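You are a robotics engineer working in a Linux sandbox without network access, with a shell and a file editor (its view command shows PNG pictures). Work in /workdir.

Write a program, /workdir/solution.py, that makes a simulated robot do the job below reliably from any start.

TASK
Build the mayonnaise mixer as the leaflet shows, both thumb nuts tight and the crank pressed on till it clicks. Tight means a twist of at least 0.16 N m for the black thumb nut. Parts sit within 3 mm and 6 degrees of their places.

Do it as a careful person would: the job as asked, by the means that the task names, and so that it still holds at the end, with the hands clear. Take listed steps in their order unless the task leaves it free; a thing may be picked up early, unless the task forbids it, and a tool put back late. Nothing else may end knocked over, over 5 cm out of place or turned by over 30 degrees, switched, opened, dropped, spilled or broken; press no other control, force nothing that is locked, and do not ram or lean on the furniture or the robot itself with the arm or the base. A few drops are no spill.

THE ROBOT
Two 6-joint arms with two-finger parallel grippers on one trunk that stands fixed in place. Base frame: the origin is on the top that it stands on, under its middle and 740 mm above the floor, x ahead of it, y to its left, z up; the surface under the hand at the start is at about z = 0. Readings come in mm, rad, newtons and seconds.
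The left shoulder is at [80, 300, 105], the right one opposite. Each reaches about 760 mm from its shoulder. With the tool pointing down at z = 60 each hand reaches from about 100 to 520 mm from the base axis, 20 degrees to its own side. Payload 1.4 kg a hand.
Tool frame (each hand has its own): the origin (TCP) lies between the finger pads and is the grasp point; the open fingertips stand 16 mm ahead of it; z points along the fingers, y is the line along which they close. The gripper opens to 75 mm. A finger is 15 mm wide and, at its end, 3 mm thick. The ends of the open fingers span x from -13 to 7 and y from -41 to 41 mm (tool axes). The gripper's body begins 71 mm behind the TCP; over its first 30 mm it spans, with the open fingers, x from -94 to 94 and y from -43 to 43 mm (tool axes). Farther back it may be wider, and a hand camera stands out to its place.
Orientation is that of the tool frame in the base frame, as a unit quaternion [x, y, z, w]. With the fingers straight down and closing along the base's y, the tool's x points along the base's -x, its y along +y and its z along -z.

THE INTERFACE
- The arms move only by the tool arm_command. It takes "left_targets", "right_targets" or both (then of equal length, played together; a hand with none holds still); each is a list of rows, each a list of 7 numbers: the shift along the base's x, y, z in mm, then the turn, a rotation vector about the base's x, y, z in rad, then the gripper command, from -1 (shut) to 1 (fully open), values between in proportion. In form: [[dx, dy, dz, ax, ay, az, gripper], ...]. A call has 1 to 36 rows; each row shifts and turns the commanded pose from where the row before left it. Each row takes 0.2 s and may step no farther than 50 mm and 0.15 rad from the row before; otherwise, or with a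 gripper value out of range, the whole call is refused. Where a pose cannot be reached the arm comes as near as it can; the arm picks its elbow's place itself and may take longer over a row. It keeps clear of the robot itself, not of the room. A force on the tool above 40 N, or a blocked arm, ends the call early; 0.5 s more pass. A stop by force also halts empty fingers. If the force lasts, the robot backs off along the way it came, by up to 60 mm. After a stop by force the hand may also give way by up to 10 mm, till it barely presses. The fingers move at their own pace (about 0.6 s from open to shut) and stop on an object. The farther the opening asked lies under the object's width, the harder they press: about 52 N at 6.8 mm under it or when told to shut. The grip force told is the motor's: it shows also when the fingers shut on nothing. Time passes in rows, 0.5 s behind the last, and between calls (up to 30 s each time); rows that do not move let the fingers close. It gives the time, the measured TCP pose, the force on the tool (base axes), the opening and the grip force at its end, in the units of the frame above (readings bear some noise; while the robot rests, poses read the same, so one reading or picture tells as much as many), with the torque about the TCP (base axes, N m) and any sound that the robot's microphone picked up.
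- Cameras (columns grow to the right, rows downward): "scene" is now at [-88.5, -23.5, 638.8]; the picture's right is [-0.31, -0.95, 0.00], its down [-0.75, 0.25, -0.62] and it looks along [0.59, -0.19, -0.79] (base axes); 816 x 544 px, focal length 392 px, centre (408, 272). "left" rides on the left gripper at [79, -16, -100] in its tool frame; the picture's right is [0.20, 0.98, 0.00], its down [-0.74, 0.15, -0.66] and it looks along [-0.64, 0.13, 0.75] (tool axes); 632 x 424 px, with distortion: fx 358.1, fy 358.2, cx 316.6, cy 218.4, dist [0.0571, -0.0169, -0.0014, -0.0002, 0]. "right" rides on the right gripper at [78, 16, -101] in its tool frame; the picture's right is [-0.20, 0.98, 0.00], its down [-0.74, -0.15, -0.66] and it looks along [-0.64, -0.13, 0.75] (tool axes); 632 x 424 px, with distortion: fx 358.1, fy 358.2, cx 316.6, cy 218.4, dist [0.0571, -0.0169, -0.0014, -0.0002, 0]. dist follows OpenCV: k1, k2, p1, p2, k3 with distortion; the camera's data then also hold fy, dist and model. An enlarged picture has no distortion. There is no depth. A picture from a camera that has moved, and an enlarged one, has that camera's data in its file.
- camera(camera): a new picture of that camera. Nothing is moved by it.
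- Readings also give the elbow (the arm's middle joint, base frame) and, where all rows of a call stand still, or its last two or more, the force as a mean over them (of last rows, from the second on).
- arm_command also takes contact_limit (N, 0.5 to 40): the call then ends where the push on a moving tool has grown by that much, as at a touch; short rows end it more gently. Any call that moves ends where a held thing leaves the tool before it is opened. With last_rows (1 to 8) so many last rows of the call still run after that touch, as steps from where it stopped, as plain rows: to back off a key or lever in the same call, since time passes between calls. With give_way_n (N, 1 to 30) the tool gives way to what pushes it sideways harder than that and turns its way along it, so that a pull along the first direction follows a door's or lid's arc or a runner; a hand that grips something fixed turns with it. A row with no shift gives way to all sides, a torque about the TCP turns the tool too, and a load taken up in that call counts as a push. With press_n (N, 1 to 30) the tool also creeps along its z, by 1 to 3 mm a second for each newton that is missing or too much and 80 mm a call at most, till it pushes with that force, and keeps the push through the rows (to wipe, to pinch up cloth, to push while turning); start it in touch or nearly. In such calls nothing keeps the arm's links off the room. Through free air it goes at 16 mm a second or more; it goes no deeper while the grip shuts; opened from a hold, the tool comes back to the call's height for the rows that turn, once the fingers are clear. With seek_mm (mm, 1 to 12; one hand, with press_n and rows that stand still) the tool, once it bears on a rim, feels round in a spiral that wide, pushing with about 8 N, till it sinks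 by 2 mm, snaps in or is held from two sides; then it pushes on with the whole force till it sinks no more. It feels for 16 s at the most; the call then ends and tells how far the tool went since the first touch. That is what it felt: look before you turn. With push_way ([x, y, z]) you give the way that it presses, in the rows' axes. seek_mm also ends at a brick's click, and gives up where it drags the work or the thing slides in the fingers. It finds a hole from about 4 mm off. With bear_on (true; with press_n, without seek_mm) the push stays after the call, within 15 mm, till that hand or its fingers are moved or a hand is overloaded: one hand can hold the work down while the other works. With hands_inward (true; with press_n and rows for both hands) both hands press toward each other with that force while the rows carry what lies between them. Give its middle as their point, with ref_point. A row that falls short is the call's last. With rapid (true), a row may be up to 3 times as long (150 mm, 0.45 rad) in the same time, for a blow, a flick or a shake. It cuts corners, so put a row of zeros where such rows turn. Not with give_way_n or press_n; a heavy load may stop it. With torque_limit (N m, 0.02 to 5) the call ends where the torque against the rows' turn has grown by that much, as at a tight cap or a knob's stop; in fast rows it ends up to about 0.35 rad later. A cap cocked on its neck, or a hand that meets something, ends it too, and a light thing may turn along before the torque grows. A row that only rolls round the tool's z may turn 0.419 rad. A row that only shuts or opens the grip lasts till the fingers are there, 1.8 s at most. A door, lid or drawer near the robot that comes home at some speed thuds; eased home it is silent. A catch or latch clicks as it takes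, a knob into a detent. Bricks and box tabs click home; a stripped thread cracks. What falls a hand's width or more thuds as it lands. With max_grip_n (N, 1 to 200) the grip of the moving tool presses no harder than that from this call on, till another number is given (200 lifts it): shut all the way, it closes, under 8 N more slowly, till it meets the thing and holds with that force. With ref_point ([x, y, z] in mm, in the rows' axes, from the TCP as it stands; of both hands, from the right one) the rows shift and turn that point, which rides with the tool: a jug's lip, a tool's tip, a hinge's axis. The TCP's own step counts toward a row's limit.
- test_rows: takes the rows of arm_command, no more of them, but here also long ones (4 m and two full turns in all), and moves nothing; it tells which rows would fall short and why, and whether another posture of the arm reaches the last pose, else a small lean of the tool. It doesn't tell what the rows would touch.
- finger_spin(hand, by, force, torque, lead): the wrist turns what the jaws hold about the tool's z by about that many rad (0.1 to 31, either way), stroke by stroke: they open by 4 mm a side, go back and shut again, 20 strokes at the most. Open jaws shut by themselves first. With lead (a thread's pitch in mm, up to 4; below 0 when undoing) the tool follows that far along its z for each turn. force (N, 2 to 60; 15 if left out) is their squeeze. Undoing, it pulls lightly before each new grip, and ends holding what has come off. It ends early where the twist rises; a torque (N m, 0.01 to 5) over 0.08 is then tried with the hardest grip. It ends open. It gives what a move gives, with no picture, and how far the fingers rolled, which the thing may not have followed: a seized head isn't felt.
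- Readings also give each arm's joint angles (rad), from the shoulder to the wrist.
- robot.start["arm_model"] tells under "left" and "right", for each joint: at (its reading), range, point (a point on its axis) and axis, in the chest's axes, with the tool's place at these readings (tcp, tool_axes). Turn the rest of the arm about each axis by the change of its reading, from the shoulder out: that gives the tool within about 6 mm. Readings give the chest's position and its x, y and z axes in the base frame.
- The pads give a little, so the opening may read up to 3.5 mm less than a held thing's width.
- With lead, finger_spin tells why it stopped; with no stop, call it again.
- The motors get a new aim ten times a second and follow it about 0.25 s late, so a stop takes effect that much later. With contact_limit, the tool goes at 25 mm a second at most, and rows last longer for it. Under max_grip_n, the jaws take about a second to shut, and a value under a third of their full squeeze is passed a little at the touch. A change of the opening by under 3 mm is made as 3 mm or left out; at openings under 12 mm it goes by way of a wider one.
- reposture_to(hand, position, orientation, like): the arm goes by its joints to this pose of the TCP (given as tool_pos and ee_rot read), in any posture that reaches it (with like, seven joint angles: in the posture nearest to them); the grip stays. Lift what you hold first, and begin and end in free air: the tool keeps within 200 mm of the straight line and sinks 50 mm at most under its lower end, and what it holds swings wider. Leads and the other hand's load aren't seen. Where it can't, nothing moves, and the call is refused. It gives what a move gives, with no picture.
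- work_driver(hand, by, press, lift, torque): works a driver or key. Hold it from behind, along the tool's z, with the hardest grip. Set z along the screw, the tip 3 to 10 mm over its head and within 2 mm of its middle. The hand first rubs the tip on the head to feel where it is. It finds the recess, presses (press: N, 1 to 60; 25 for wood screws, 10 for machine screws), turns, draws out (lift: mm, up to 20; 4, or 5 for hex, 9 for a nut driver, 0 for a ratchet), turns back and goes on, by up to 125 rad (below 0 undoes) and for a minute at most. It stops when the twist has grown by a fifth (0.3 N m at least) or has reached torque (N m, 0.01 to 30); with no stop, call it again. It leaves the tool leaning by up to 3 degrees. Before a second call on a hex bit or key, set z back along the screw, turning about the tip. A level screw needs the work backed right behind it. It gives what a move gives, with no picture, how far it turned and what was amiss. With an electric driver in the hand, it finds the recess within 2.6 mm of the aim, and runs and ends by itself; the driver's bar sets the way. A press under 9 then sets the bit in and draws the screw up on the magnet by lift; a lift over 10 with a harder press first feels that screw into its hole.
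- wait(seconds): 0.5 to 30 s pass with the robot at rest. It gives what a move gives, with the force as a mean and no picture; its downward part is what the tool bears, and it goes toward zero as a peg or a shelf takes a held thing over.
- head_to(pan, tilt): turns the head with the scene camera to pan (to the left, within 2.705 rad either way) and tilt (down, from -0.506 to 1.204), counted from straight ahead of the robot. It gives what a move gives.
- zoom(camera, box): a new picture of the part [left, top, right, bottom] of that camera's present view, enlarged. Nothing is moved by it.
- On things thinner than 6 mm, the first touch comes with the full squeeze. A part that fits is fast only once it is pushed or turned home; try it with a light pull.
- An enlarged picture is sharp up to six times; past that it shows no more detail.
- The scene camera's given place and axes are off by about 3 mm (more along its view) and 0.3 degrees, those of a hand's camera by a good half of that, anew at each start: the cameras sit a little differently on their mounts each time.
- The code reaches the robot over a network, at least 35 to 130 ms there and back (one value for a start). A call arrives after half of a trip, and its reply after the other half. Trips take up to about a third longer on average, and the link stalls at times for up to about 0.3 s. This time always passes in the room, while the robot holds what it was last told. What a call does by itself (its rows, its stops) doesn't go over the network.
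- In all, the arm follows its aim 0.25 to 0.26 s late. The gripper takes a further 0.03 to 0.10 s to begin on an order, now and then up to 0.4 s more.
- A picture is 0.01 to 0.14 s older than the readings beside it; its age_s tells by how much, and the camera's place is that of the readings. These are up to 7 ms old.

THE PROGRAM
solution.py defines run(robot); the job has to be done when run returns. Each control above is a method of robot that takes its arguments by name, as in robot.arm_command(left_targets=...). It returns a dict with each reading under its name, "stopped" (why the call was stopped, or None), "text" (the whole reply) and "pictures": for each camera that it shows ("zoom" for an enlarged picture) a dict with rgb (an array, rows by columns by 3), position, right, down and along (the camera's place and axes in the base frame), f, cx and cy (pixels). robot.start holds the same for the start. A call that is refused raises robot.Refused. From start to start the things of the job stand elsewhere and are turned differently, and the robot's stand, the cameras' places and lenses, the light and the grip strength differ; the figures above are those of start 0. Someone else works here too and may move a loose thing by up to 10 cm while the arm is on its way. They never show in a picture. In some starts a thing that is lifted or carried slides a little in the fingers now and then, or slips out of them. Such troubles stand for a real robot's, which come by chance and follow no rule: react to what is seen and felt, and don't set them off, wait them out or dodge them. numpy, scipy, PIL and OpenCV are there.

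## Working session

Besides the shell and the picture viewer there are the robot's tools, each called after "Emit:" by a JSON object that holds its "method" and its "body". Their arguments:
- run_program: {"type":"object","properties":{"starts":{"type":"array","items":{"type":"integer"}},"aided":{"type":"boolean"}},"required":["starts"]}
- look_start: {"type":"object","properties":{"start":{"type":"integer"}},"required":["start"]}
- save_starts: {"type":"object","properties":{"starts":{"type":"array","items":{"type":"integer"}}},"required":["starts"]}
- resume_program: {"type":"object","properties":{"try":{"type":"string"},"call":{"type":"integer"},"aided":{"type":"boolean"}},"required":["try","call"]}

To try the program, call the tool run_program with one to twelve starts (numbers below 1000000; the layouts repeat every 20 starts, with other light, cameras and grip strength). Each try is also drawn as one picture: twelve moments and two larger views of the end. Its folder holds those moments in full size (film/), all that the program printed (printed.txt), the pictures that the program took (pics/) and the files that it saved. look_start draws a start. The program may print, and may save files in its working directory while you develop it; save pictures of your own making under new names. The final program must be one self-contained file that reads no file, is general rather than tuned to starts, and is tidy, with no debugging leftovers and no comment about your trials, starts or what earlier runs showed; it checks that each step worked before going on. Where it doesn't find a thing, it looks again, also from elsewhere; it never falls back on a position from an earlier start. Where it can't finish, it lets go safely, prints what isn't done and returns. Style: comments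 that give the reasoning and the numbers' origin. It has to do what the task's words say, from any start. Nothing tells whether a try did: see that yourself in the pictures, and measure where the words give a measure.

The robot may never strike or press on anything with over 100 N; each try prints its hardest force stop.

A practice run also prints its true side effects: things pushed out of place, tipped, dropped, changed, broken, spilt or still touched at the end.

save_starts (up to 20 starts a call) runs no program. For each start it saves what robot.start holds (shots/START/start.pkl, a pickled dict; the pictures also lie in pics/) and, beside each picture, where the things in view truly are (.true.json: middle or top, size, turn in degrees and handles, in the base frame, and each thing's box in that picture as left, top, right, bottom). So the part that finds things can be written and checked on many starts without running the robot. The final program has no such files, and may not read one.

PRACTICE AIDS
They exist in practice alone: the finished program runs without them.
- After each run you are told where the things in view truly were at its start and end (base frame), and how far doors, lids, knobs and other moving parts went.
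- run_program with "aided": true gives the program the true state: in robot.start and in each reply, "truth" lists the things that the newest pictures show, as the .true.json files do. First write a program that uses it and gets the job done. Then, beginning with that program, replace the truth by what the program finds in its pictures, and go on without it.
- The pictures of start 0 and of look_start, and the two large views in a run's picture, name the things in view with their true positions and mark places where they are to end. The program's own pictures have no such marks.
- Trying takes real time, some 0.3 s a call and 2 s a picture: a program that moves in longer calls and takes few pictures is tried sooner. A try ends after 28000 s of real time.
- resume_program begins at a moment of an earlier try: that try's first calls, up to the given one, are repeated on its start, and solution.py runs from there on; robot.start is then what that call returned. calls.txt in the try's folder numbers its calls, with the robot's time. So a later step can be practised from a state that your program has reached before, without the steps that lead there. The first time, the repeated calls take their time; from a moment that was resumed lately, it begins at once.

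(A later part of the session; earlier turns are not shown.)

```bash
cd /workdir; ls; ls dev runs; wc -l dev/*.py; cat dev/p9_job.py
```

```text
dev
pics
runs
shots
solution.py
start0
states
dev:
__pycache__
dbg.py
devlog.py
ex.py
kin0.py
models_dev.py
p1_geom.py
p2_vision.py
p3_kin.py
p4_parts.py
p5_arm.py
p6_find.py
p7_bench.py
p8_plan.py
p9_job.py
run_dev.py
sheet.py
vc.py
vl.py

runs:
002_start0
003_start0
004_start0
005_start0
006_start4
007_start4
008_start0
008_start1
008_start12
008_start2
008_start3
008_start5
008_start7
008_start9
009_start3
010_start3
011_start3
012_start3
013_start3
014_start3
015_start3
016_start3
017_start3
    19 dev/dbg.py
    63 dev/devlog.py
    55 dev/ex.py
    28 dev/kin0.py
   103 dev/models_dev.py
   261 dev/p1_geom.py
   242 dev/p2_vision.py
   111 dev/p3_kin.py
   178 dev/p4_parts.py
   147 dev/p5_arm.py
   141 dev/p6_find.py
   227 dev/p7_bench.py
   186 dev/p8_plan.py
   210 dev/p9_job.py
    12 dev/run_dev.py
    11 dev/sheet.py
     8 dev/vc.py
    23 dev/vl.py
  2025 total
from p8_plan import *  #DEV


# ------------------------------------------------------------------ the job

PARK = np.array([-2.4, 0.35, 1.15, 1.45, np.pi / 2, 0])     # the right arm, out of the scene camera's view
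WATCH = np.array([0.11, 0.09, 1.12, 1.36, 2.57, 1.91])      # the left camera looks at the stand from its side
HOVER = 3.0                                                 # mm over a hole or pin at which a part is lined up
# What the scene camera searches: the board with a hand's width round it, and the leaflet.
WORK_PLACE = np.array([(x, y, 0) for x in (110, 580) for y in (-720, 140)]
                      + [(x, y, 150) for x in (230, 560) for y in (-500, 100)] + [(710, y, 270) for y in (-470, -40)], float)


class Job(Bench):
    """The right hand builds. The left one only holds its camera, as the parts lie beyond its reach."""

    # ---- getting about

    def travel(self, goal, opening=None, arm=None):
        arm = arm or self.arm
        wide = arm.opening if opening is None else max(opening, arm.opening)
        way = route(self, arm, goal, wide)
        arm.follow(eased(way), opening=opening)

    def trim(self, body, goal, tolerance, point=np.zeros(3), yaw=False):
        """Take out what that point of the hand or its load is off to the side, with the wrist alone."""
        for _ in range(6):
            here = apply(body.T, point)
            miss, turned = apply(goal, point) - here, step_to(body.T, goal)[5] if yaw else None
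            print('      trim', miss.round(1), np.degrees(step_to(body.T, goal)[3:]).round(1))  #DEV
            if norm(miss[:2]) < tolerance and 100 * abs(turned or 0) < tolerance:
                break
            self.arm.follow([self.arm.q + 0.8 * self.arm.wrist_step(here, miss, turned)], learn=0.3)

    def bring(self, body, goal, tolerance=2.0, point=np.zeros(3), yaw=False):
        """Bring the hand or its load to that pose, through free air."""
        arm = self.arm
        for _ in range(4):
            miss = step_to(body.T, goal)
            print('      bring', miss[:3].round(1), np.degrees(miss[3:]).round(1))  #DEV
            if norm(miss[:2]) < 2.5 and abs(miss[2]) < max(tolerance, 1.5) and norm(miss[3:]) < deg(1.5):
                break
            arm.follow(arm.line(goal @ inv(body.T) @ arm.tool.T))
            if norm(step_to(body.T, goal)[:3]) > 11 + 0.1 * norm(miss[:3]):
                raise Upset("something is in the hand's way")
        self.trim(body, goal, tolerance, point, yaw)

    # ---- getting ready

    def fit_camera_to_fingers(self):
        """The camera sits a little differently each time; the open fingers in its picture tell how."""
        arm = self.arm
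        fingers = [Body("finger", finger_outline(side), pose(Y * side * arm.opening / 2), arm.tool) for side in (1, -1)]
        before = arm.camera.local  #DEV
        _, seen = fit([Picture(self.robot.start["pictures"]["right"], arm.camera)], fingers, {arm.camera: loose(1.7, 0.17)}, [], 12)
        print('camera', step_to(before, arm.camera.local).round(3), list(seen.values()))  #DEV

    def get_ready(self):
        arm, watcher = self.arm, self.watcher
        self.fit_camera_to_fingers()
        arm.follow(eased([arm.q, PARK]))
        self.robot.head_to(pan=-0.45, tilt=0.85)
        self.head.T = camera_pose(self.robot.camera(camera="scene")["pictures"]["scene"])
        picture = self.enlarged("scene", WORK_PLACE, 0.5)
        self.find_fixtures(picture)
        if not self.fixtures:
            raise Upset("the stand isn't to be seen")
        self.find_parts(picture, 110)
        record("survey", [picture], self.things(), self.blockers())  #DEV
        pictures = [picture]
        # Till its camera has placed it, a hand may be 25 mm off, so the first look is from high up.
        overview = pose(self.stand.T[:3, 3] + [-40, -215, 225], rot(Z * -0.7) @ rot(-Y * 0.35) @ rot(Z * 1.6) @ DOWN)
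        for hand, posture, opening in ((watcher, WATCH, 3), (arm, arm.inverse(overview), FULL_OPENING)):
            self.travel(posture, opening, hand)
            pictures.append(self.picture(hand.side))
            sure = self.place_camera(hand, pictures[-1])
            print(hand.side, sure, np.degrees(hand.inverse(hand.tool.T) - hand.read).round(1))  #DEV
        # Seen from three sides, things are placed better than from one.
        free = {part: doubt_at_rest(part) for part in self.parts if part.known}
        free.update({self.head: loose(1, 0.1), watcher.tool: loose(4, 0.5), arm.tool: loose(4, 0.5), self.leaflet: loose(3, 1),
                     self.stand: loose(1, 0.01, z=0.01, yaw=0.5), self.board: loose(1, 0.01, z=0.01, yaw=0.5)})
        fit(pictures, self.things(), free, self.blockers(), 8)
        record("three views", pictures, self.things(), self.blockers())  #DEV
        for hand in (watcher, arm):
            hand.learn_offset()
        print('offset', np.degrees(arm.offset).round(1))  #DEV

    # ---- taking a part

    def see(self, part, doubt, point=None):
        """Measure the part's pose anew; it has to be there."""
        subjects = {part: doubt}
        if point is not None and isinstance(part.bearer, Part):
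            subjects[part.bearer] = loose(0.4, 0.5, z=0.2, yaw=2 if part.bearer.kind.spins else 0.3)
        before = part.T
        self.look(subjects, point)
        d = step_to(before, part.T); print('      part', d[:3].round(1), np.degrees(d[3:]).round(1), 'at', middle_of(part).round(1))  #DEV
        if self.seen.get(part, 0) < 0.55:
            part.T = before
            raise Upset(f"the {part.name} isn't where it was")

    def take(self, part, grasp, width):
        arm = self.arm
        print('   grasp', grasp[:3, 3].round(), 'q', arm.inverse(part.T @ grasp).round(2))  #DEV
        self.travel(arm.inverse(part.T @ grasp @ up(-BACK)), width + 2 * SIDE_GAP)
        for back, nearer in ((BACK, 22), (22, 0)):
            self.see(part, doubt_at_rest(part))
            self.bring(arm.tool, part.T @ grasp @ up(-back), 3)
            self.bring(arm.tool, part.T @ grasp @ up(-nearer), 3 if nearer else 1.5)
        arm.send([arm.aim], opening=0)
        print('   opening', arm.opening, width, arm.reply['right_finger_force'])  #DEV
        if not -min(4.5, 0.8 * width) < arm.opening - width < 2.5:
            raise Upset(f"the fingers didn't close on the {part.name} as they should")
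        height = lift_for(self, part)
        part.attach(arm.tool)
        arm.held = part
        # The jaws have pushed it to their middle.
        part.local = pose(-Y * apply(part.local, grasp[:3, 3])[1]) @ part.local
        arm.follow(arm.line(up(height) @ arm.tool.T, 4), learn=0)
        self.see(part, loose(1.5, 3))

    # ---- putting it in its place

    def height(self, part):
        return (inv(part.bearer.T @ part.seat) @ part.T)[2, 3]

    def over_seat(self, part, height):
        """The pose at that height over the seat that is nearest to the part's own, and the point of
        the part that is then level with the first thing that it has to go into or over."""
        seat = part.bearer.T @ part.seat @ up(height)
        yaw = rotvec(inv(seat) @ part.T)[2] if part.kind.spins else 0
        tilt = min(part.kind.play, key=lambda tilt: abs(rotvec(inv(seat) @ part.T)[0] - deg(tilt)))
        return (seat @ turn(Z * yaw) @ turn(X * deg(tilt)),
                Z * np.clip(part.kind.guides[0] - height, 0, part.shape.skin[:, 2].max()))

    def line_up(self, part, height):
        for _ in range(4):
            goal, point = self.over_seat(part, height)
            self.bring(part, goal, 1, point, not part.kind.spins)
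            self.see(part, loose(0.7, 1), apply(part.T, point))
            goal, point = self.over_seat(part, height)
            miss = step_to(part.T @ pose(point), goal @ pose(point))
            print('    lined up?', miss[:3].round(1), np.degrees(miss[3:]).round(1))  #DEV
            if norm(miss[:2]) < 1 and abs(miss[2]) < 2 and norm(miss[3:]) < deg(1.5):
                break
        self.trim(part, goal, 0.6, point, not part.kind.spins)

    def lower(self, part, height, stride):
        """Lower the part to that height. Returns whether it got there."""
        arm, idle = self.arm, 0
        while self.height(part) > height + 1 and idle < 2:
            before = self.height(part)
            goal, point = self.over_seat(part, max(before - stride, height - 1))
            shift = apply(goal, point) - apply(part.T, point)
            arm.follow(arm.line(pose(shift) @ arm.tool.T, 2), learn=0, force=-2.0 * idle * Z)
            idle = 0 if before - self.height(part) > 0.7 else idle + 1
            goal, point = self.over_seat(part, self.height(part))
            print('      lower', round(self.height(part), 1), (apply(goal, point) - apply(part.T, point))[:2].round(1), arm.reply['right_ft_force'])  #DEV
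        return idle < 2

    def seat(self, part):
        guides = part.kind.guides
        for guide, below in zip(guides, guides[1:] + [-HOVER - 1]):
            for _ in range(5):
                self.line_up(part, guide + HOVER)
                if self.lower(part, guide - 4, 3):
                    break
            else:
                raise Upset(f"the {part.name} doesn't go in")
            self.lower(part, below + HOVER, 8)
        if self.height(part) > 2:
            raise Upset(f"the {part.name} doesn't go all the way down")

    def let_go(self, part, bearer):
        arm = self.arm
        arm.relax()
        arm.send([arm.aim], opening=arm.opening + 9)
        part.attach(bearer)
        arm.held = None
        arm.follow(arm.line(arm.tool.T @ up(-AWAY), 5), learn=0)

    def put(self, part, width):
        arm, grasp, height = self.arm, inv(part.local), part.kind.guides[0] + 2 * HOVER
        goals = part.goals()
        costs = place_costs(self, part, goals, grasp, width, height)
        if not np.isfinite(costs.min()):
            raise Upset(f"the {part.name} can't be put in as it is held")
        tool = goals[costs.argmin()] @ grasp
        self.travel(raised(arm, arm.inverse(up(height) @ tool), 12))
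        self.see(part, loose(1.5, 2), apply(part.T, np.zeros(3)))
        self.seat(part)
        self.let_go(part, part.bearer)
        self.see(part, loose(1, 2), middle_of(part))
        print('   seated', step_to(part.bearer.T @ part.seat, part.T).round(2))  #DEV

    def build_in(self, part):
        if not part.known:
            raise Upset(f"the {part.name} isn't to be found")
        plan = choose_grasp(self, part, part.goals(), part.kind.guides[0] + 2 * HOVER)
        if plan is None:
            raise Upset(f"the {part.name} can't be taken as it lies")
        self.take(part, *plan[1:3])
        self.put(part, plan[2])
        part.done = True

    def build(self):
        for part in self.parts:
            if not part.done:
                checkpoint(self, part.name)  #DEV
                self.build_in(part)
```

```bash
cd /workdir; cat dev/p1_geom.py dev/p4_parts.py
```

```text
import functools
import itertools

import cv2
import numpy as np
from scipy.linalg import eigvalsh
from scipy.sparse.csgraph import dijkstra
from scipy.spatial.distance import cdist
from scipy.spatial.transform import Rotation


# ------------------------------------------------------------------ poses
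# A pose is a 4 x 4 matrix; lengths are mm, angles rad.

X, Y, Z = np.eye(3)
deg = np.radians
norm = np.linalg.norm


def pose(p=(0, 0, 0), R=None):
    T = np.eye(4)
    T[:3, 3] = p
    if R is not None:
        T[:3, :3] = R
    return T


def rot(v):
    return Rotation.from_rotvec(v).as_matrix()


def rotvec(R):
    return Rotation.from_matrix(R[..., :3, :3]).as_rotvec()


def turn(v):
    return pose(R=rot(v))


def inv(T):
    return pose(-T[:3, :3].T @ T[:3, 3], T[:3, :3].T)


def true_up(T):
    """T with its axes made square again, so that rounding errors don't pile up."""
    U, _, Vt = np.linalg.svd(T[:3, :3])
    return pose(T[:3, 3], U @ Vt)


def apply(T, points):
    return np.asarray(points, float) @ T[:3, :3].T + T[:3, 3]


def unit(v):
    return v / (norm(v, axis=-1, keepdims=True) + 1e-12)


def angle(a, b):
    return np.arccos(np.clip(unit(a) @ unit(b), -1, 1))


def swing(a, b):
    """The shortest turn that takes direction a to b, as a rotation vector."""
    axis = np.cross(a, b)
    if norm(axis) < 1e-9:
        axis = np.cross(a, X if abs(a[0]) < 0.9 else Y)
    return unit(axis) * angle(a, b)


def moved(T, step):
    """T shifted by step[:3] and turned about its own origin by step[3:] (outer axes)."""
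    return pose(T[:3, 3] + step[:3], rot(step[3:]) @ T[:3, :3])


def step_to(A, B):
    """The step for which moved(A, step) is B."""
    return np.r_[B[:3, 3] - A[:3, 3], rotvec(B[:3, :3] @ A[:3, :3].T)]


# ------------------------------------------------------------------ shapes

class Shape:
    """A thing's form in its own frame, built of turned pieces, blocks and balls.

    The one description gives the edges to look for in pictures, tells what hides what,
    and gives distances for keeping clear."""

    def __init__(self, pitch=1.5, slack=0.1):
        self.pitch = pitch                      # mm between the points on an edge
        self.slack = slack                      # mm by which the real thing may differ
        self.lines = np.zeros((0, 6))           # point and direction of sharp edges
        self.cones = np.zeros((0, 8))           # x, y, z0, z1, r0, r1, has an outline, bore
        self.rounds = []                        # wires and rounded edges: the ends of the axis, radius, is a wire
        self.blocks = []                        # each: its planes (normal, offset)
        self.balls = np.zeros((0, 4))           # centre and radius
        self.skin = np.zeros((0, 3))            # points on the surface, its corners among them

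    def line(self, a, b):
        a, b = np.array(a, float), np.array(b, float)
        n = int(norm(b - a) / self.pitch + 0.613) or 1
        points = a + np.outer((np.arange(n) + 0.5) / n, b - a)
        self.lines = np.r_[self.lines, np.c_[points, np.tile(unit(b - a), (n, 1))]]
        return self

    def path(self, *points):
            self.line(a, b)
        return self

    def circle(self, r, z, at=(0, 0)):
        a = np.linspace(0, 2 * np.pi, int(2 * np.pi * r / self.pitch + 8.613), endpoint=False)
        c, s = np.cos(a), np.sin(a)
        self.lines = np.r_[self.lines, np.c_[at[0] + r * c, at[1] + r * s, z + 0 * a, -s, c, 0 * a]]
        return self

    def turned(self, profile, at=(0, 0), rims=None, outline=True, bore=0):
        """A solid of revolution through (radius, height) pairs from the bottom up.
        rims: which of these pairs show as sharp circles (all, if left out).
        With a bore it is a thin or clear wall, which hides nothing."""
        around = np.arange(16) * np.pi / 8
        for (r0, z0), (r1, z1) in zip(profile, profile[1:]):
            if z1 > z0:
                self.cones = np.r_[self.cones, [[*at, z0, z1, r0, r1, outline, bore]]]
                for r, z in np.linspace((r0, z0), (r1, z1), int((z1 - z0) / 25) + 2):
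                    a = around[::1 if r > 15 else 2 if r > 5 else 4]
                    self.skin = np.r_[self.skin, np.c_[at[0] + r * np.cos(a), at[1] + r * np.sin(a), z + 0 * a]]
        for i, (r, z) in enumerate(profile):
            if rims is None or i in rims:
                self.circle(r, z, at)
        return self

    def box(self, xs, ys, zs, edges=True):
        corners = np.array(list(itertools.product(xs, ys, zs)), float)
        for i, j in itertools.combinations(range(8), 2):
            if i ^ j in (1, 2, 4):
                self.skin = np.r_[self.skin, np.linspace(*corners[[i, j]], int(norm(corners[i] - corners[j]) / 15) + 2)]
                if edges:
                    self.line(corners[i], corners[j])
        self.blocks.append(np.c_[np.r_[-np.eye(3), np.eye(3)], np.r_[corners[0], -corners[7]]])
        return self

    def slab(self, x, y, height, r):
        """A plate of half-widths x and y, whose upper edges are rounded by r."""
        corners = np.array([(i * (x - r), j * (y - r), height - r) for i, j in ((1, 1), (1, -1), (-1, -1), (-1, 1))])
        self.rounds += [(a, b, r, False) for a, b in zip(corners, np.roll(corners, -1, 0))]
        return self.box((1 - x, x - 1), (1 - y, y - 1), (0, height - r), False).box(
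            (r - x, x - r), (r - y, y - r), (0, height), False)

    def wire(self, r, *points):
        self.rounds += [(a, b, r, True) for a, b in zip(np.array(points), np.array(points[1:]))]
        return self

    def beads(self, balls):
        self.balls = np.r_[self.balls, balls]
        self.skin = np.r_[self.skin, *[balls[:, :3] + balls[:, 3:] * way for way in (-1, 1)]]
        return self

    def edges(self, eye):
        """Sharp edges, and the outlines that the turned pieces have when seen from eye."""
        out = [self.lines]
        for x, y, z0, z1, r0, r1, outline, _ in self.cones:
            k = (r1 - r0) / (z1 - z0)
            cos = (r0 + k * (eye[2] - z0)) / (np.hypot(eye[0] - x, eye[1] - y) + 1e-9)
            n = int((z1 - z0) / self.pitch + 0.213)
            if outline and n and abs(cos) < 1:
                h = (np.arange(n) + 0.5) / n * (z1 - z0)
                for a in np.arctan2(eye[1] - y, eye[0] - x) + np.arccos(cos) * np.array([1, -1]):
                    along = np.array([k * np.cos(a), k * np.sin(a), 1])
                    foot = [x + r0 * np.cos(a), y + r0 * np.sin(a), z0]
                    out.append(np.c_[foot + np.outer(h, along), np.tile(unit(along), (n, 1))])
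        for a, b, r, wire in self.rounds:
            way, n = unit(b - a), int(norm(b - a) / self.pitch)
            across = unit(np.cross(way, eye - a))
            for side in (across, -across):
                # On its near side a plate's rounded edge has no outline; it shades off into its shadow.
                if wire or (side @ np.cross(Z, way) > 0 and side[2] > -0.2):
                    out.append(np.c_[np.linspace(a, b, n) + r * side, np.tile(way, (n, 1))])
        return np.concatenate(out)

    def middle(self):
        return (self.skin.min(0) + self.skin.max(0)) / 2

    def radius(self):
        return norm(self.skin - self.middle, axis=1).max()

    def hides(self, points, eye, grow=-0.25):
        """Which points are hidden from eye. Shrunk a little, a solid leaves its own edges in view."""
        hidden = np.zeros(len(points), bool)
        middle, radius = self.middle, self.radius
        rays = eye - points
        t = np.clip(((middle - points) * rays).sum(1) / (rays * rays).sum(1), 0, 1)
        near = norm(points + t[:, None] * rays - middle, axis=1) < radius + grow + 1
        p, d = points[near], rays[near]
        hit = np.zeros(len(p), bool)
        x, y, z0, z1, r0, r1 = self.cones[self.cones[:, 7] == 0, :6].T
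        if len(x) and len(p):
            px, py, pz = p[:, :1] - x, p[:, 1:2] - y, p[:, 2:]
            dx, dy, dz = d[:, :1], d[:, 1:2], d[:, 2:] + 1e-9
            ta, tb = (z0 - grow / 2 - pz) / dz, (z1 + grow / 2 - pz) / dz
            t0, t1 = np.maximum(np.minimum(ta, tb), 0), np.minimum(np.maximum(ta, tb), 1)
            k = (r1 - r0) / (z1 - z0)
            r, dr = r0 + grow + k * (pz - z0), k * dz
            a, b, c = dx * dx + dy * dy - dr * dr, px * dx + py * dy - r * dr, px * px + py * py - r * r
            inside = [(a * t + 2 * b) * t + c < 0 for t in (t0, t1, np.clip(-b / (a + 1e-12), t0, t1))]
            hit |= ((t1 > t0) & np.any(inside, 0)).any(1)
        for planes in self.blocks if len(p) else []:
            gap, rate = p @ planes[:, :3].T + planes[:, 3] - grow, d @ planes[:, :3].T + 1e-12
            t = -gap / rate
            hit |= np.where(rate < 0, t, 0).max(1).clip(0) < np.where(rate > 0, t, 1).min(1).clip(None, 1)
        # A camera isn't hidden by its own housing.
        balls = self.balls[norm(self.balls[:, :3] - eye, axis=1) > self.balls[:, 3] + 20]
        if len(balls) and len(p):
            to, way = balls[:, :3] - eye, -unit(d)
            t = (way @ to.T).clip(0, norm(d, axis=1)[:, None])
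            hit |= ((to * to).sum(1) - 2 * t * (way @ to.T) + t * t < (balls[:, 3] + grow) ** 2).any(1)
        hidden[near] = hit
        return hidden

    def distance(self, points):
        """How far each point is from the solid; below naught inside it."""
        best = np.full(len(points), 1e9)
        x, y, z0, z1, r0, r1, _, bore = self.cones.T
        if len(x):
            z, r = points[:, 2:], np.hypot(points[:, :1] - x, points[:, 1:2] - y)
            k = (r1 - r0) / (z1 - z0)
            side = (r - r0 - k * (np.clip(z, z0, z1) - z0)) / np.hypot(1, k)
            side = np.where(bore > 0, np.maximum(side, bore - r), side)
            end = np.maximum(z0 - z, z - z1)
            best = np.where((side > 0) & (end > 0), np.hypot(side, end), np.maximum(side, end)).min(1)
        for planes in self.blocks:
            gaps = points @ planes[:, :3].T + planes[:, 3]
            best = np.minimum(best, norm(gaps.clip(0), axis=1) + gaps.max(1).clip(None, 0))
        if len(self.balls):
            best = np.minimum(best, (cdist(points, self.balls[:, :3]) - self.balls[:, 3]).min(1))
        return best


class Body:
    """A frame, with or without a shape, that stands in the room or rides on a parent."""

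    def __init__(self, name, shape=None, T=None, parent=None, grow=-0.25):
        self.name, self.shape, self.parent, self.grow = name, shape, parent, grow
        self.local = np.eye(4) if T is None else T

    @property
    def T(self):
        return self.local if self.parent is None else self.parent.T @ self.local

    @T.setter
    def T(self, T):
        self.local = true_up(T if self.parent is None else inv(self.parent.T) @ T)

    def attach(self, parent):
        T = self.T
        self.parent = parent
        self.T = T

    def rides_on(self, other):
        return self is other or (self.parent is not None and self.parent.rides_on(other))
from p3_kin import *  #DEV


# ------------------------------------------------------------------ the kit
# Sizes were measured by laying these shapes over enlarged pictures of the parts. Each frame has
# z up from the part's underside as built in, and x along the stand toward the crank's end.

POSTS, JAR_AT, BEARINGS, AXLE, BOSS = (-95, 95), (-20, 0), (-39, -1), (48, 0), (-20, -38)
BOARD_TOP, REST_TOP = 12, 20                    # above the table
FOOT_TOP, POST_TOP, ROD_TOP = 12, 128, 176      # above the stand's underside
BOARD_HALF = np.array([160.5, 340.5])


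def stand_shape():
    shape = Shape().turned([(59, FOOT_TOP), (59, 23.4)], JAR_AT, rims=[1], bore=53).circle(55, 23.4, JAR_AT)
    for x in POSTS:
        shape.turned([(7.9, FOOT_TOP), (7.9, POST_TOP), (3, POST_TOP), (3, ROD_TOP - 1), (2, ROD_TOP)], (x, 0), [0, 1, 4])
    return shape


def rack_shape():
    """The two cups and the two sleeves that are fixed on the board, in the board's frame."""
    shape = Shape(slack=0.3)
    for at, outer, inner, top in (((-95, 295), 19.8, 15.7, 46.6), ((-95, 215), 19.8, 15.7, 46.6),
                                  ((115, -225), 8.4, 4.6, 30), ((115, -300), 8.4, 4.6, 30)):
        shape.turned([(outer, BOARD_TOP), (outer, top)], at, rims=[1], bore=inner).circle(inner, top, at)
    return shape


def rests_shape():
    """The two bars on the board that the strap lies on."""
    return (Shape().box((22, 58), (-63.5, -56.5), (BOARD_TOP, REST_TOP), False)
            .box((22, 58), (76.5, 83.5), (BOARD_TOP, REST_TOP), False))


def room_shape():
    """The table, the two walls, and room for the cloths and tins beside the board; board's frame."""
    return (Shape(slack=1).box((-450, 400), (-600, 900), (-50, 0), False)
            .box((390, 440), (-600, 900), (0, 800), False).box((-900, 400), (-640, -585), (0, 800), False)
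            .box((-180, 300), (365, 650), (0, 55), False).box((-70, 90), (-585, -405), (0, 45), False))


def leaflet_shape():
    """A sheet of 420 by 300 mm, x into it and z up along it, with the lines that frame its steps."""
    shape = Shape(4, 0.6).box((0, 8), (-210, 210), (0, 300), False).path((0, 210, 0), (0, 210, 300), (0, -210, 300), (0, -210, 0))
    for z in (7.5, 95, 183, 270):
        shape.line((0, -201, z), (0, 201, z))
    for y in np.linspace(-201, 201, 6):
        shape.line((0, y, 95), (0, y, 270))
    return shape


def gear_shape(teeth, tip, root, height):
    shape = Shape()
    for k in range(teeth):
        shape.path(*[(r * np.cos(2 * np.pi * (k + at) / teeth), r * np.sin(2 * np.pi * (k + at) / teeth), height)
                     for r, at in ((root, -0.3), (tip, -0.16), (tip, 0.16), (root, 0.3), (root, 0.7))])
    return shape.turned([((tip + root) / 2, 0), ((tip + root) / 2, height)], rims=[], outline=False)


def bridge_shape():
    shape = Shape().box((-107, 107), (-26, 26), (0, 8))
    for x in POSTS:
        shape.turned([(9, 8), (9, 28)], (x, 0)).circle(3.5, 28, (x, 0))
    for x in BEARINGS:
        shape.circle(18.8, 8, (x, 0)).circle(16.6, 8, (x, 0))
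    shape.turned([(10, 8), (10, 11), (4, 11), (4, 22.5), (3, 23.5)], AXLE, rims=[0, 1, 2, 4])
    return shape.turned([(10, 0), (10, 22)], BOSS).circle(6.3, 22, BOSS)


def beater_shape():
    shape = Shape().turned([(3, 0), (3, 98), (13.4, 98), (16.3, 101), (16.3, 109), (18.5, 109), (18.5, 112),
                            (4, 112), (4, 126), (3, 127)], rims=[2, 3, 5, 6, 7, 9])
    for a in np.arange(1, 8, 2) * np.pi / 4:
        shape.wire(1, *[(r * np.cos(a), r * np.sin(a), z) for r, z in ((2, 1), (13.7, 7.5), (13.7, 65), (3, 80))])
    # The loops take up the room that they sweep, but hide nothing.
    return shape.turned([(3, 0), (14.7, 8), (14.7, 65), (3, 81)], rims=[], outline=False, bore=0.1)


def strap_shape():
    shape = Shape().box((-107, 107), (-14, 14), (0, 6)).circle(7.9, 6, AXLE)
    for x in POSTS:
        shape.circle(3.7, 6, (x, 0))
    return shape


def crank_shape():
    return (Shape().turned([(11.7, 0), (11.7, 17)]).circle(5.3, 0).box((10, 47), (-6, 6), (0, 5.6))
            .turned([(4.9, 5.6), (8.8, 16.5), (8.9, 31.7), (4.6, 37)], KNOB, rims=[3]))


KNOB = (41, 0)
PLAIN = 0.66                                    # the share of a thing's edges that a picture shows, as a rule
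ROUND = np.arange(24) * np.pi / 12              # headings of the hand about a round hold


class Kind:
    """What is alike in parts of one sort.

    holds: where the fingers can take it, as (x, y, the height that they must stay above, width,
    headings), the best first. tilts: in degrees, how it lies as laid out, and how it can lie after
    a fall. yaws: the turns about its own axis that look different. tint: its colour and some
    points inside the pieces that have it. guides: the heights above its seat at which it has
    to find a hole or a pin."""

    def __init__(self, shape, holds, guides, tilts=((0,), ()), yaws=(0,), tint=None, plain=PLAIN,
                 teeth=0, spins=True, leans=False, sides=(0,), play=(0,)):
        self.shape, self.holds, self.guides, self.tilts, self.yaws = shape, holds, guides, tilts, yaws
        self.tint, self.plain, self.teeth, self.spins, self.leans = tint, plain, teeth, spins, leans
        self.sides, self.play = sides, play
        if teeth:
            self.yaws = np.arange(3) * 2 * np.pi / 3 / teeth


def ring_of(radius, z):
    return np.c_[radius * np.cos(ROUND[::3]), radius * np.sin(ROUND[::3]), np.full(8, z)]


KINDS = {
    "jar": Kind(Shape().turned([(52, 0), (52, 105)], bore=48.6).circle(48.6, 105),
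                [(50.3 * np.cos(a), 50.3 * np.sin(a), 84, 3.4, [a + np.pi / 2, a - np.pi / 2], 0) for a in ROUND],
                guides=[9], plain=0.45),
    "bridge": Kind(bridge_shape(), [(*BOSS, 0, 20, ROUND, 0), (*BOSS, 8, 20, ROUND, 0)], guides=[48],
                   yaws=np.arange(72) * np.pi / 36, spins=False,
                   tint=("green", [(x, y, 8) for x in (-75, 25, 72) for y in (-18, 18)])),
    "beater": Kind(beater_shape(), [(0, 0, 112, 8, ROUND, 0)], guides=[108, 10], tilts=((0,), (88,)), teeth=4, plain=0.6),
    "small gear": Kind(gear_shape(25, 21.5, 17.3, 8).turned([(11, 8), (11, 15)]).circle(4.3, 15),
                       [(0, 0, 8, 22, ROUND, 0), (0, 0, 0, 43, ROUND, 0.3)], guides=[16], tilts=((0,), (180,)),
                       teeth=25, tint=("cream", ring_of(13, 8)), leans=True),
    "large gear": Kind(gear_shape(40, 32, 28.5, 8).turned([(10.7, 8), (10.7, 15), (7, 15), (7, 45), (5, 45),
                                                           (5, 57), (4, 58)], rims=[0, 1, 2, 3, 6]),
                       [(0, 0, 26, 14, ROUND, 0)], guides=[12.5], tilts=((0,), (118,)),
                       teeth=40, tint=("brass", ring_of(22, 5)), plain=0.58),
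    "strap": Kind(strap_shape(), [(x, 0, -6, 28, [0, np.pi], abs(x) / 60) for x in (0, -10, 10, -20, 20)],
                  sides=(-15, -12, -9, 0, 9, 12, 15), play=(-4.5, 4.5), guides=[41, 28, 20], yaws=np.arange(72) * np.pi / 36, spins=False,
                  tint=("steel", [(x, 0, 6) for x in (-75, -40, -5, 25, 72)])),
    "nut": Kind(Shape().turned([(6.5, 0), (6.5, 4.5), (13.3, 4.5), (13.3, 16)]).circle(3.1, 16).circle(3.1, 0),
                [(0, 0, 2, 26.6, ROUND, 0)], guides=[14], tilts=((0,), (90, 180)), tint=("black", ring_of(8, 10)), leans=True),
    "crank": Kind(crank_shape(), [(0, 0, 1, 23.4, ROUND, 0), (0, 0, 6, 23.4, ROUND, 0.1), (*KNOB, 16, 17.8, ROUND, 1)], guides=[13],
                  tilts=((89, -89), (0,)), yaws=np.arange(36) * np.pi / 18,
                  tint=("red", [(*KNOB, z) for z in (17, 22, 27, 32)]), plain=0.58),
    "funnel": Kind(Shape().turned([(4.5, 0), (4.5, 20), (9, 20), (9, 39), (24, 59), (24, 73)],
                                  rims=[0, 2, 4, 5]).circle(20.4, 73),
                   [(0, 0, 57, 48, ROUND, 0), (0, 0, 22, 18, ROUND, 0.3)], guides=[20], tilts=((0,), (72, 180))),
    "pin": Kind(Shape().turned([(3.5, 0), (3.5, 61), (8, 61), (8, 74), (6, 76)], rims=[2, 3, 4]),
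                [(0, 0, 63, 16, ROUND, 0)], guides=[50], tilts=((0,), (86, 180)),
                tint=("red", [(0, 0, z) for z in (64, 68, 72)])),
}


class Part(Body):
    """A part of the mixer, and its seat: where the leaflet shows it, in the frame of what bears it."""

    def __init__(self, name, kind, bearer, seat):
        self.kind = KINDS[kind]
        super().__init__(name, self.kind.shape)
        self.bearer, self.seat = bearer, pose(seat)
        self.known = self.done = False

    def goals(self):
        """The poses in which it can be brought to its seat."""
        return np.array([self.bearer.T @ self.seat @ turn(Z * yaw) @ turn(X * deg(tilt))
                         for yaw in (ROUND if self.kind.spins else [0]) for tilt in self.kind.play])


def parts_in_order(stand):
    """The parts in the order of the leaflet's steps 2 to 11; step 1, the stand, is there already."""
    jar = Part("jar", "jar", stand, (*JAR_AT, FOOT_TOP + 2))
    bridge = Part("bridge", "bridge", stand, (0, 0, POST_TOP))
    sides = ("left", "right")
    beaters = [Part(f"{side} beater", "beater", bridge, (x, 0, -100)) for side, x in zip(sides, BEARINGS)]
    gears = [Part(f"{side} small gear", "small gear", beater, (0, 0, 112)) for side, beater in zip(sides, beaters)]
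    large = Part("large gear", "large gear", bridge, (*AXLE, 11))
    strap = Part("strap", "strap", stand, (0, 0, POST_TOP + 28))
    nuts = [Part(f"{side} thumb nut", "nut", stand, (x, 0, POST_TOP + 34)) for side, x in zip(sides, POSTS)]
    crank = Part("crank", "crank", large, (0, 0, 45))
    funnel = Part("funnel", "funnel", bridge, (*BOSS, 2))
    return [jar, bridge, *beaters, *gears, large, strap, *nuts, crank, funnel, Part("drip pin", "pin", funnel, (0, 0, 10))]
```

```bash
cd /workdir; cat dev/p5_arm.py dev/p3_kin.py
```

```text
from p4_parts import *  #DEV
from devlog import trace, record, checkpoint  #DEV


# ------------------------------------------------------------------ driving an arm

# A moving joint trails its aim by about this much (rad); it is added to the aim beforehand.
FRICTION = np.array([0.008, 0.019, 0.015, 0.024, 0.019, 0.016])
# N mm for each rad that a joint is held off its aim.
STIFFNESS = np.array([80, 80, 80, 10, 10, 10]) * 1000.0
FULL_OPENING = 75.0
PLAY = loose(1.5, 0.5)                          # what the gears' play and the links' bending leave unsure


class Upset(Exception):
    """A step didn't go as planned; the message says how."""


class Arm:
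    """One arm. Postures are those that it truly has: the readings plus an offset, which its
    camera measures whenever it sees known things."""

    def __init__(self, robot, side):
        self.robot, self.side, self.base = robot, side, SHOULDERS[side]
        self.offset = np.zeros(6)
        self.lags = np.array([-FRICTION, FRICTION])     # aim less reading, going down and going up
        # The lasting part of the readings' error, as six joint offsets and a shift of the base; how unsure it is.
        self.error, self.unsure = np.zeros(9), np.diag(np.r_[deg([1, 1, 1, 4, 4, 4]), 20, 20, 20] ** 2)
        self.tool = Body(side + " hand")
        self.bulk = Body(side + " arm", parent=self.tool, grow=1.0)
        self.held, self.asked = None, FULL_OPENING
        read = pose(robot.start[side + "_tool_pos"], Rotation.from_quat(robot.start[side + "_ee_rot"]).as_matrix())
        self.camera = Body(side + " camera", T=inv(read) @ camera_pose(robot.start["pictures"][side]), parent=self.tool)
        self.nominal = self.camera.local  #DEV
        self.take(robot.start)
        self.aim = self.read.copy()
        self.weigh_in(self.tool.T, loose(6, 90))        # the fingertips are some millimetres off, their axes far more

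    def forward(self, q):
        return links(q, self.base)[3]

    def inverse(self, T):
        return inverse(T, self.base)

    @property
    def q(self):
        return self.read + self.offset

    def room(self, q):
        return room_in_joints(q - self.offset)

    def take(self, reply):
        self.reply = reply
        self.read = np.delete(reply[self.side + "_joint angles"], 2)    # the third of the seven isn't a joint
        if self.side == "left":                 # it is the right arm's mirror image
            self.read = self.read * [-1, 1, 1, 1, -1, -1] + [0, 0, 0, 0, np.pi, 0]
        self.opening = reply[self.side + "_opening"]
        self.place_tool()

    def place_tool(self):
        self.tool.T = self.forward(self.q)
        balls = self.balls(self.q[None], self.opening)
        self.bulk.shape = Shape().beads(np.c_[apply(inv(self.tool.T), balls[0][0]), balls[1]])

    def balls(self, qs, opening):
        """The centres of the arm's balls for each posture, and their radii; the hand's come first."""
        frames = links(qs, self.base)
        sets = [(frames[3], hand_balls(opening, self.camera.local)), *zip(frames, BALLS_ON_LINKS[:3])]
        return (np.concatenate([b[:, :3] @ T[:, :3, :3].swapaxes(1, 2) + T[:, None, :3, 3] for T, b in sets], 1),
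                np.concatenate([b[:, 3] for _, b in sets]))

    def slopes(self):
        return np.c_[jacobian(self.q), np.eye(6, 3)]

    def doubt(self):
        """How unsure the tool's pose is without a picture."""
        return self.slopes() @ self.unsure @ self.slopes().T + PLAY

    def weigh_in(self, T, doubt):
        """A Kalman filter's step: the tool was seen at T."""
        H = self.slopes()
        gain = self.unsure @ H.T @ np.linalg.inv(H @ self.unsure @ H.T + doubt)
        self.error = self.error + gain @ step_to(self.forward(self.read + self.error[:6]), T)
        self.unsure = self.unsure - gain @ H @ self.unsure
        self.base = SHOULDERS[self.side] + self.error[6:]

    def learn_offset(self):
        """Take the tool's pose, as a picture has just shown it, for true."""
        self.weigh_in(self.tool.T, PLAY)
        self.offset = self.inverse(self.tool.T) - self.read
        self.place_tool()

    def send(self, aims, opening=None, **options):
        """Aim the joints at these angles, one set a row."""
        self.asked = self.asked if opening is None else min(opening, FULL_OPENING)
        # Rows that ask for more than a joint has would shift the robot's count of its aim.
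        aims = [self.aim, *np.clip(aims, LOWEST + 0.01, HIGHEST - 0.01)]
        rows = []
        for a, b in zip(aims, aims[1:]):
            A, B = self.forward(np.array([a, b]))
            step = step_to(A, B)
            n = int(max(norm(step[:3]) / 47, norm(step[3:]) / 0.145)) + 1      # a row may be 50 mm and 0.15 rad
            poses = self.forward(np.linspace(a, b, n + 1))
            rows += [[*step_to(A, B), 2 * self.asked / FULL_OPENING - 1] for A, B in zip(poses, poses[1:])]
        for i in range(0, len(rows), 36):
            self.take(self.robot.arm_command(**{self.side + "_targets": np.array(rows[i:i + 36]).tolist()}, **options))
            trace(self, rows[i:i + 36], aims[-1], options)  #DEV
            if self.reply["stopped"]:
                self.aim = self.read + self.lags.mean(0)
                raise Upset(f"the {self.side} arm was stopped: {self.reply['stopped']}")
        self.aim = aims[-1]

    def follow(self, path, learn=0.5, force=None, rest=2, **options):
        """Go through these postures, one a row, pushing with force (N) if given, and rest for some rows.
        Friction and sag change with posture and load, so the share learn of each joint's miss at the
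        end is allowed for from now on; it has to be naught when the hand touches anything."""
        at, aim, aims, way = self.read, self.aim, [], np.zeros(6)
        push = 0 if force is None else jacobian(self.q)[:3].T @ force / STIFFNESS
        for want in np.asarray(path) - self.offset:
            moves = abs(want - at) > 0.002      # a joint can't be set more finely; it keeps its aim
            way = np.where(moves, np.sign(want - at), way)
            aim = np.where(moves, want + np.where(way > 0, self.lags[1], self.lags[0]), aim)
            at = np.where(moves, want, at)
            aims.append(aim + push)
        self.send(aims + aims[-1:] * rest, **options)
        self.lags += learn * np.array([way < 0, way > 0]) * (at - self.read).clip(-0.03, 0.03)

    def line(self, goal, pace=6.0):
        """The postures on the straight way to that tool pose, pace mm (or 0.6 times as many degrees) apart."""
        step = step_to(self.tool.T, goal)
        n = int(max(norm(step[:3]), 100 * norm(step[3:])) / pace) + 1
        path = self.inverse(np.array([moved(self.tool.T, step * (i + 1) / n) for i in range(n)]))
        if self.room(path).min() < -0.02:
            raise Upset(f"the {self.side} arm can't go straight there")
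        return path

    def relax(self, **options):
        """Aim where the arm is, so that it no longer pushes on anything."""
        self.send([self.read + self.lags.mean(0)], **options)

    def wrist_step(self, point, shift, yaw=None):
        """The turn of the wrist's joints that shifts this point sideways and, if asked, turns it about
        the upright. They have far less stick-slip than the three big joints."""
        J = jacobian(self.q)[:, 3:]
        moves = J[:3] + np.cross(J[3:].T, point - self.tool.T[:3, 3]).T
        A = np.r_[moves[:2], [J[5] * (0 if yaw is None else 100)], 15 * np.eye(3)]
        return np.r_[0, 0, 0, np.linalg.lstsq(A, np.r_[shift[:2], 100 * (yaw or 0), 0, 0, 0], rcond=None)[0]]
from p2_vision import *  #DEV


# ------------------------------------------------------------------ an arm's geometry
# Lengths from robot.start["arm_model"], turned back to the posture with all links square.

SHOULDERS = {"left": np.array([60.0, 300.0, 105.0]), "right": np.array([60.0, -300.0, 105.0])}
SHOULDER_OUT, UPPER_ARM, FOREARM, FOREARM_UP, WRIST = 20.0, 264.0, 245.0, 60.0, 74.0
TCP_IN_WRIST = np.array([44.0, 0.0, 166.3])     # tool axes: the fingers stand off the roll axis
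LOWEST = np.array([-2.583, -1.536, 0.035, -1.536, 0.035, -2.059])
HIGHEST = np.array([3.019, 2.059, 3.054, 1.536, 3.107, 2.059])
TOOL_IN_ROLL = np.c_[-Z, Y, X]


def about(axis, angles):
    """The turn about that axis, for one angle or an array of them."""
    K, a = np.cross(np.eye(3), axis), np.asarray(angles)[..., None, None]
    return np.eye(3) + np.sin(a) * K + (1 - np.cos(a)) * (K @ K)


def links(q, base):
    """Frames of the upper arm, the forearm, the wrist and the tool, for one or many postures."""
    q = np.asarray(q, float)
    q1, q2, q3, q4, q5, q6 = np.moveaxis(q, -1, 0)
    waist = about(Z, q1)
    upper, fore, wrist = (waist @ about(Y, a) for a in (q2, q2 + q3 - np.pi / 2, q2 + q3 + q4 - np.pi / 2))
    tool = wrist @ about(Z, np.pi / 2 - q5) @ about(X, q6) @ TOOL_IN_ROLL
    shoulder = base + waist @ (SHOULDER_OUT * X)
    elbow = shoulder + upper @ (UPPER_ARM * Z)
    centre = elbow + fore @ [FOREARM, 0, FOREARM_UP] + wrist @ (WRIST * X)
    T = np.zeros((4,) + q.shape[:-1] + (4, 4))
    T[..., :3, :3] = upper, fore, wrist, tool
    T[..., :3, 3] = shoulder, elbow, centre, centre + tool @ TCP_IN_WRIST
    T[..., 3, 3] = 1
    return T


def inverse(T, base):
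    """The posture (elbow up) for one or many tool poses; NaN where the arm is too short."""
    R = T[..., :3, :3]
    centre = T[..., :3, 3] - R @ TCP_IN_WRIST - base
    q1 = np.arctan2(centre[..., 1], centre[..., 0])
    M = about(Z, -q1) @ R @ TOOL_IN_ROLL.T
    pitch = np.arctan2(-M[..., 2, 0], M[..., 0, 0])
    q5 = np.pi / 2 - np.arcsin(M[..., 1, 0].clip(-1, 1))
    q6 = np.arctan2(-M[..., 1, 2], M[..., 1, 1])
    out = np.hypot(centre[..., 0], centre[..., 1]) - SHOULDER_OUT - WRIST * np.cos(pitch)
    up = centre[..., 2] + WRIST * np.sin(pitch)
    fore, span = np.hypot(FOREARM, FOREARM_UP), np.hypot(out, up)
    cos = (span ** 2 - UPPER_ARM ** 2 - fore ** 2) / (2 * UPPER_ARM * fore)
    bend = np.arccos(np.where(abs(cos) < 1, cos, np.nan))
    q2 = np.arctan2(out, up) - np.arctan2(fore * np.sin(bend), UPPER_ARM + fore * np.cos(bend))
    q3 = bend + np.arctan2(FOREARM_UP, FOREARM)
    return np.stack([q1, q2, q3, pitch - q2 - q3 + np.pi / 2, q5, q6], -1)


def jacobian(q):
    """The tool's step (mm, rad) for each joint's rad."""
    T, *others = links(q + 1e-5 * np.eye(7, 6, -1), np.zeros(3))[3]
    return np.array([step_to(T, other) for other in others]).T / 1e-5


def room_in_joints(q):
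    """How far the tightest joint is from its end; below naught where there is no such posture."""
    return np.nan_to_num(np.minimum(q - LOWEST, HIGHEST - q).min(-1), nan=-1)


# ------------------------------------------------------------------ an arm's bulk
# Measured in the scene camera's pictures of the arm; tool axes unless told otherwise.

TIP = 16.0                                      # the fingertips stand this far ahead of the TCP
# Along a finger, from its tip back: z, the x of its slanted edge, and its thickness.
FINGER = np.array([(TIP, -6, 2.8), (-12, -30, 7), (-38, -53, 18), (-56, -95, 26), (-80, -95, 26)])
FINGER_EDGE = 6.3                               # the x of its straight edge, which faces the camera


def finger_balls():
    """Balls that fill the finger on the +y side, with its pad at y = 0."""
    balls = []
    for z in (14.6, 11.5, 8, 4, -1, -7, -14, -23, -34, -48, -66):
        back, thick = (np.interp(-z, -FINGER[:, 0], FINGER[:, k]) for k in (1, 2))
        r = thick / 2
        balls += [(x, r, z, r) for x in np.linspace(back + r, FINGER_EDGE - r, 4 if z > 10 else 5)]
    return np.array(balls)


def finger_outline(side):
    """The outline of a finger as its hand's camera sees it."""
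    points = [(6.6, 25.8, -56.4), (6.8, 7.1, -11.5), (6.1, 2.8, 15.8), (6.1, 0, 15.8), (-5.9, 0, 15.8),
              (-30, 0.75, -12.3), (-53, 2.4, -38.3)]
    shape = Shape(slack=0.05).path(*np.array(points) * [1, side, 1])
    shape.skin = np.array(points)
    return shape


FINGER_BALLS = finger_balls()
# All but the fingers are given 4 mm more than they measure, since nothing aims them.
BALLS_ON_LINKS = (
    np.array([(0, 0, z, 48) for z in (90, 150, 210, 264)], float),
    np.array([(30, 0, 55, 55)] + [(x, 0, 60, 42) for x in (85, 135, 185)], float),
    np.array([(-74, 0, 0, 48), (-35, 0, 25, 42), (0, 0, 38, 42), (0, 0, 0, 38)], float),
    np.array([(x, y, -80, 21) for x in (-82, -56, -30, -5) for y in (-28, 0, 28)]
             + [(-44, 0, -108, 36), (-44, 0, -138, 36), (-84, 0, -108, 24)], float))


def hand_balls(opening, camera):
    """The gripper's balls at that opening, with the camera on its stalk."""
    finger = FINGER_BALLS + [0, opening / 2, 0, 0]
    housing = camera[:3, 3] - 19 * camera[:3, 2]
    stalk = np.c_[np.linspace((0, 0, -120), housing, 7)[:-1], np.full(6, 11)]
    return np.r_[finger, finger * [1, -1, 1, 1], BALLS_ON_LINKS[3], stalk, [[*housing, 25]]]
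```

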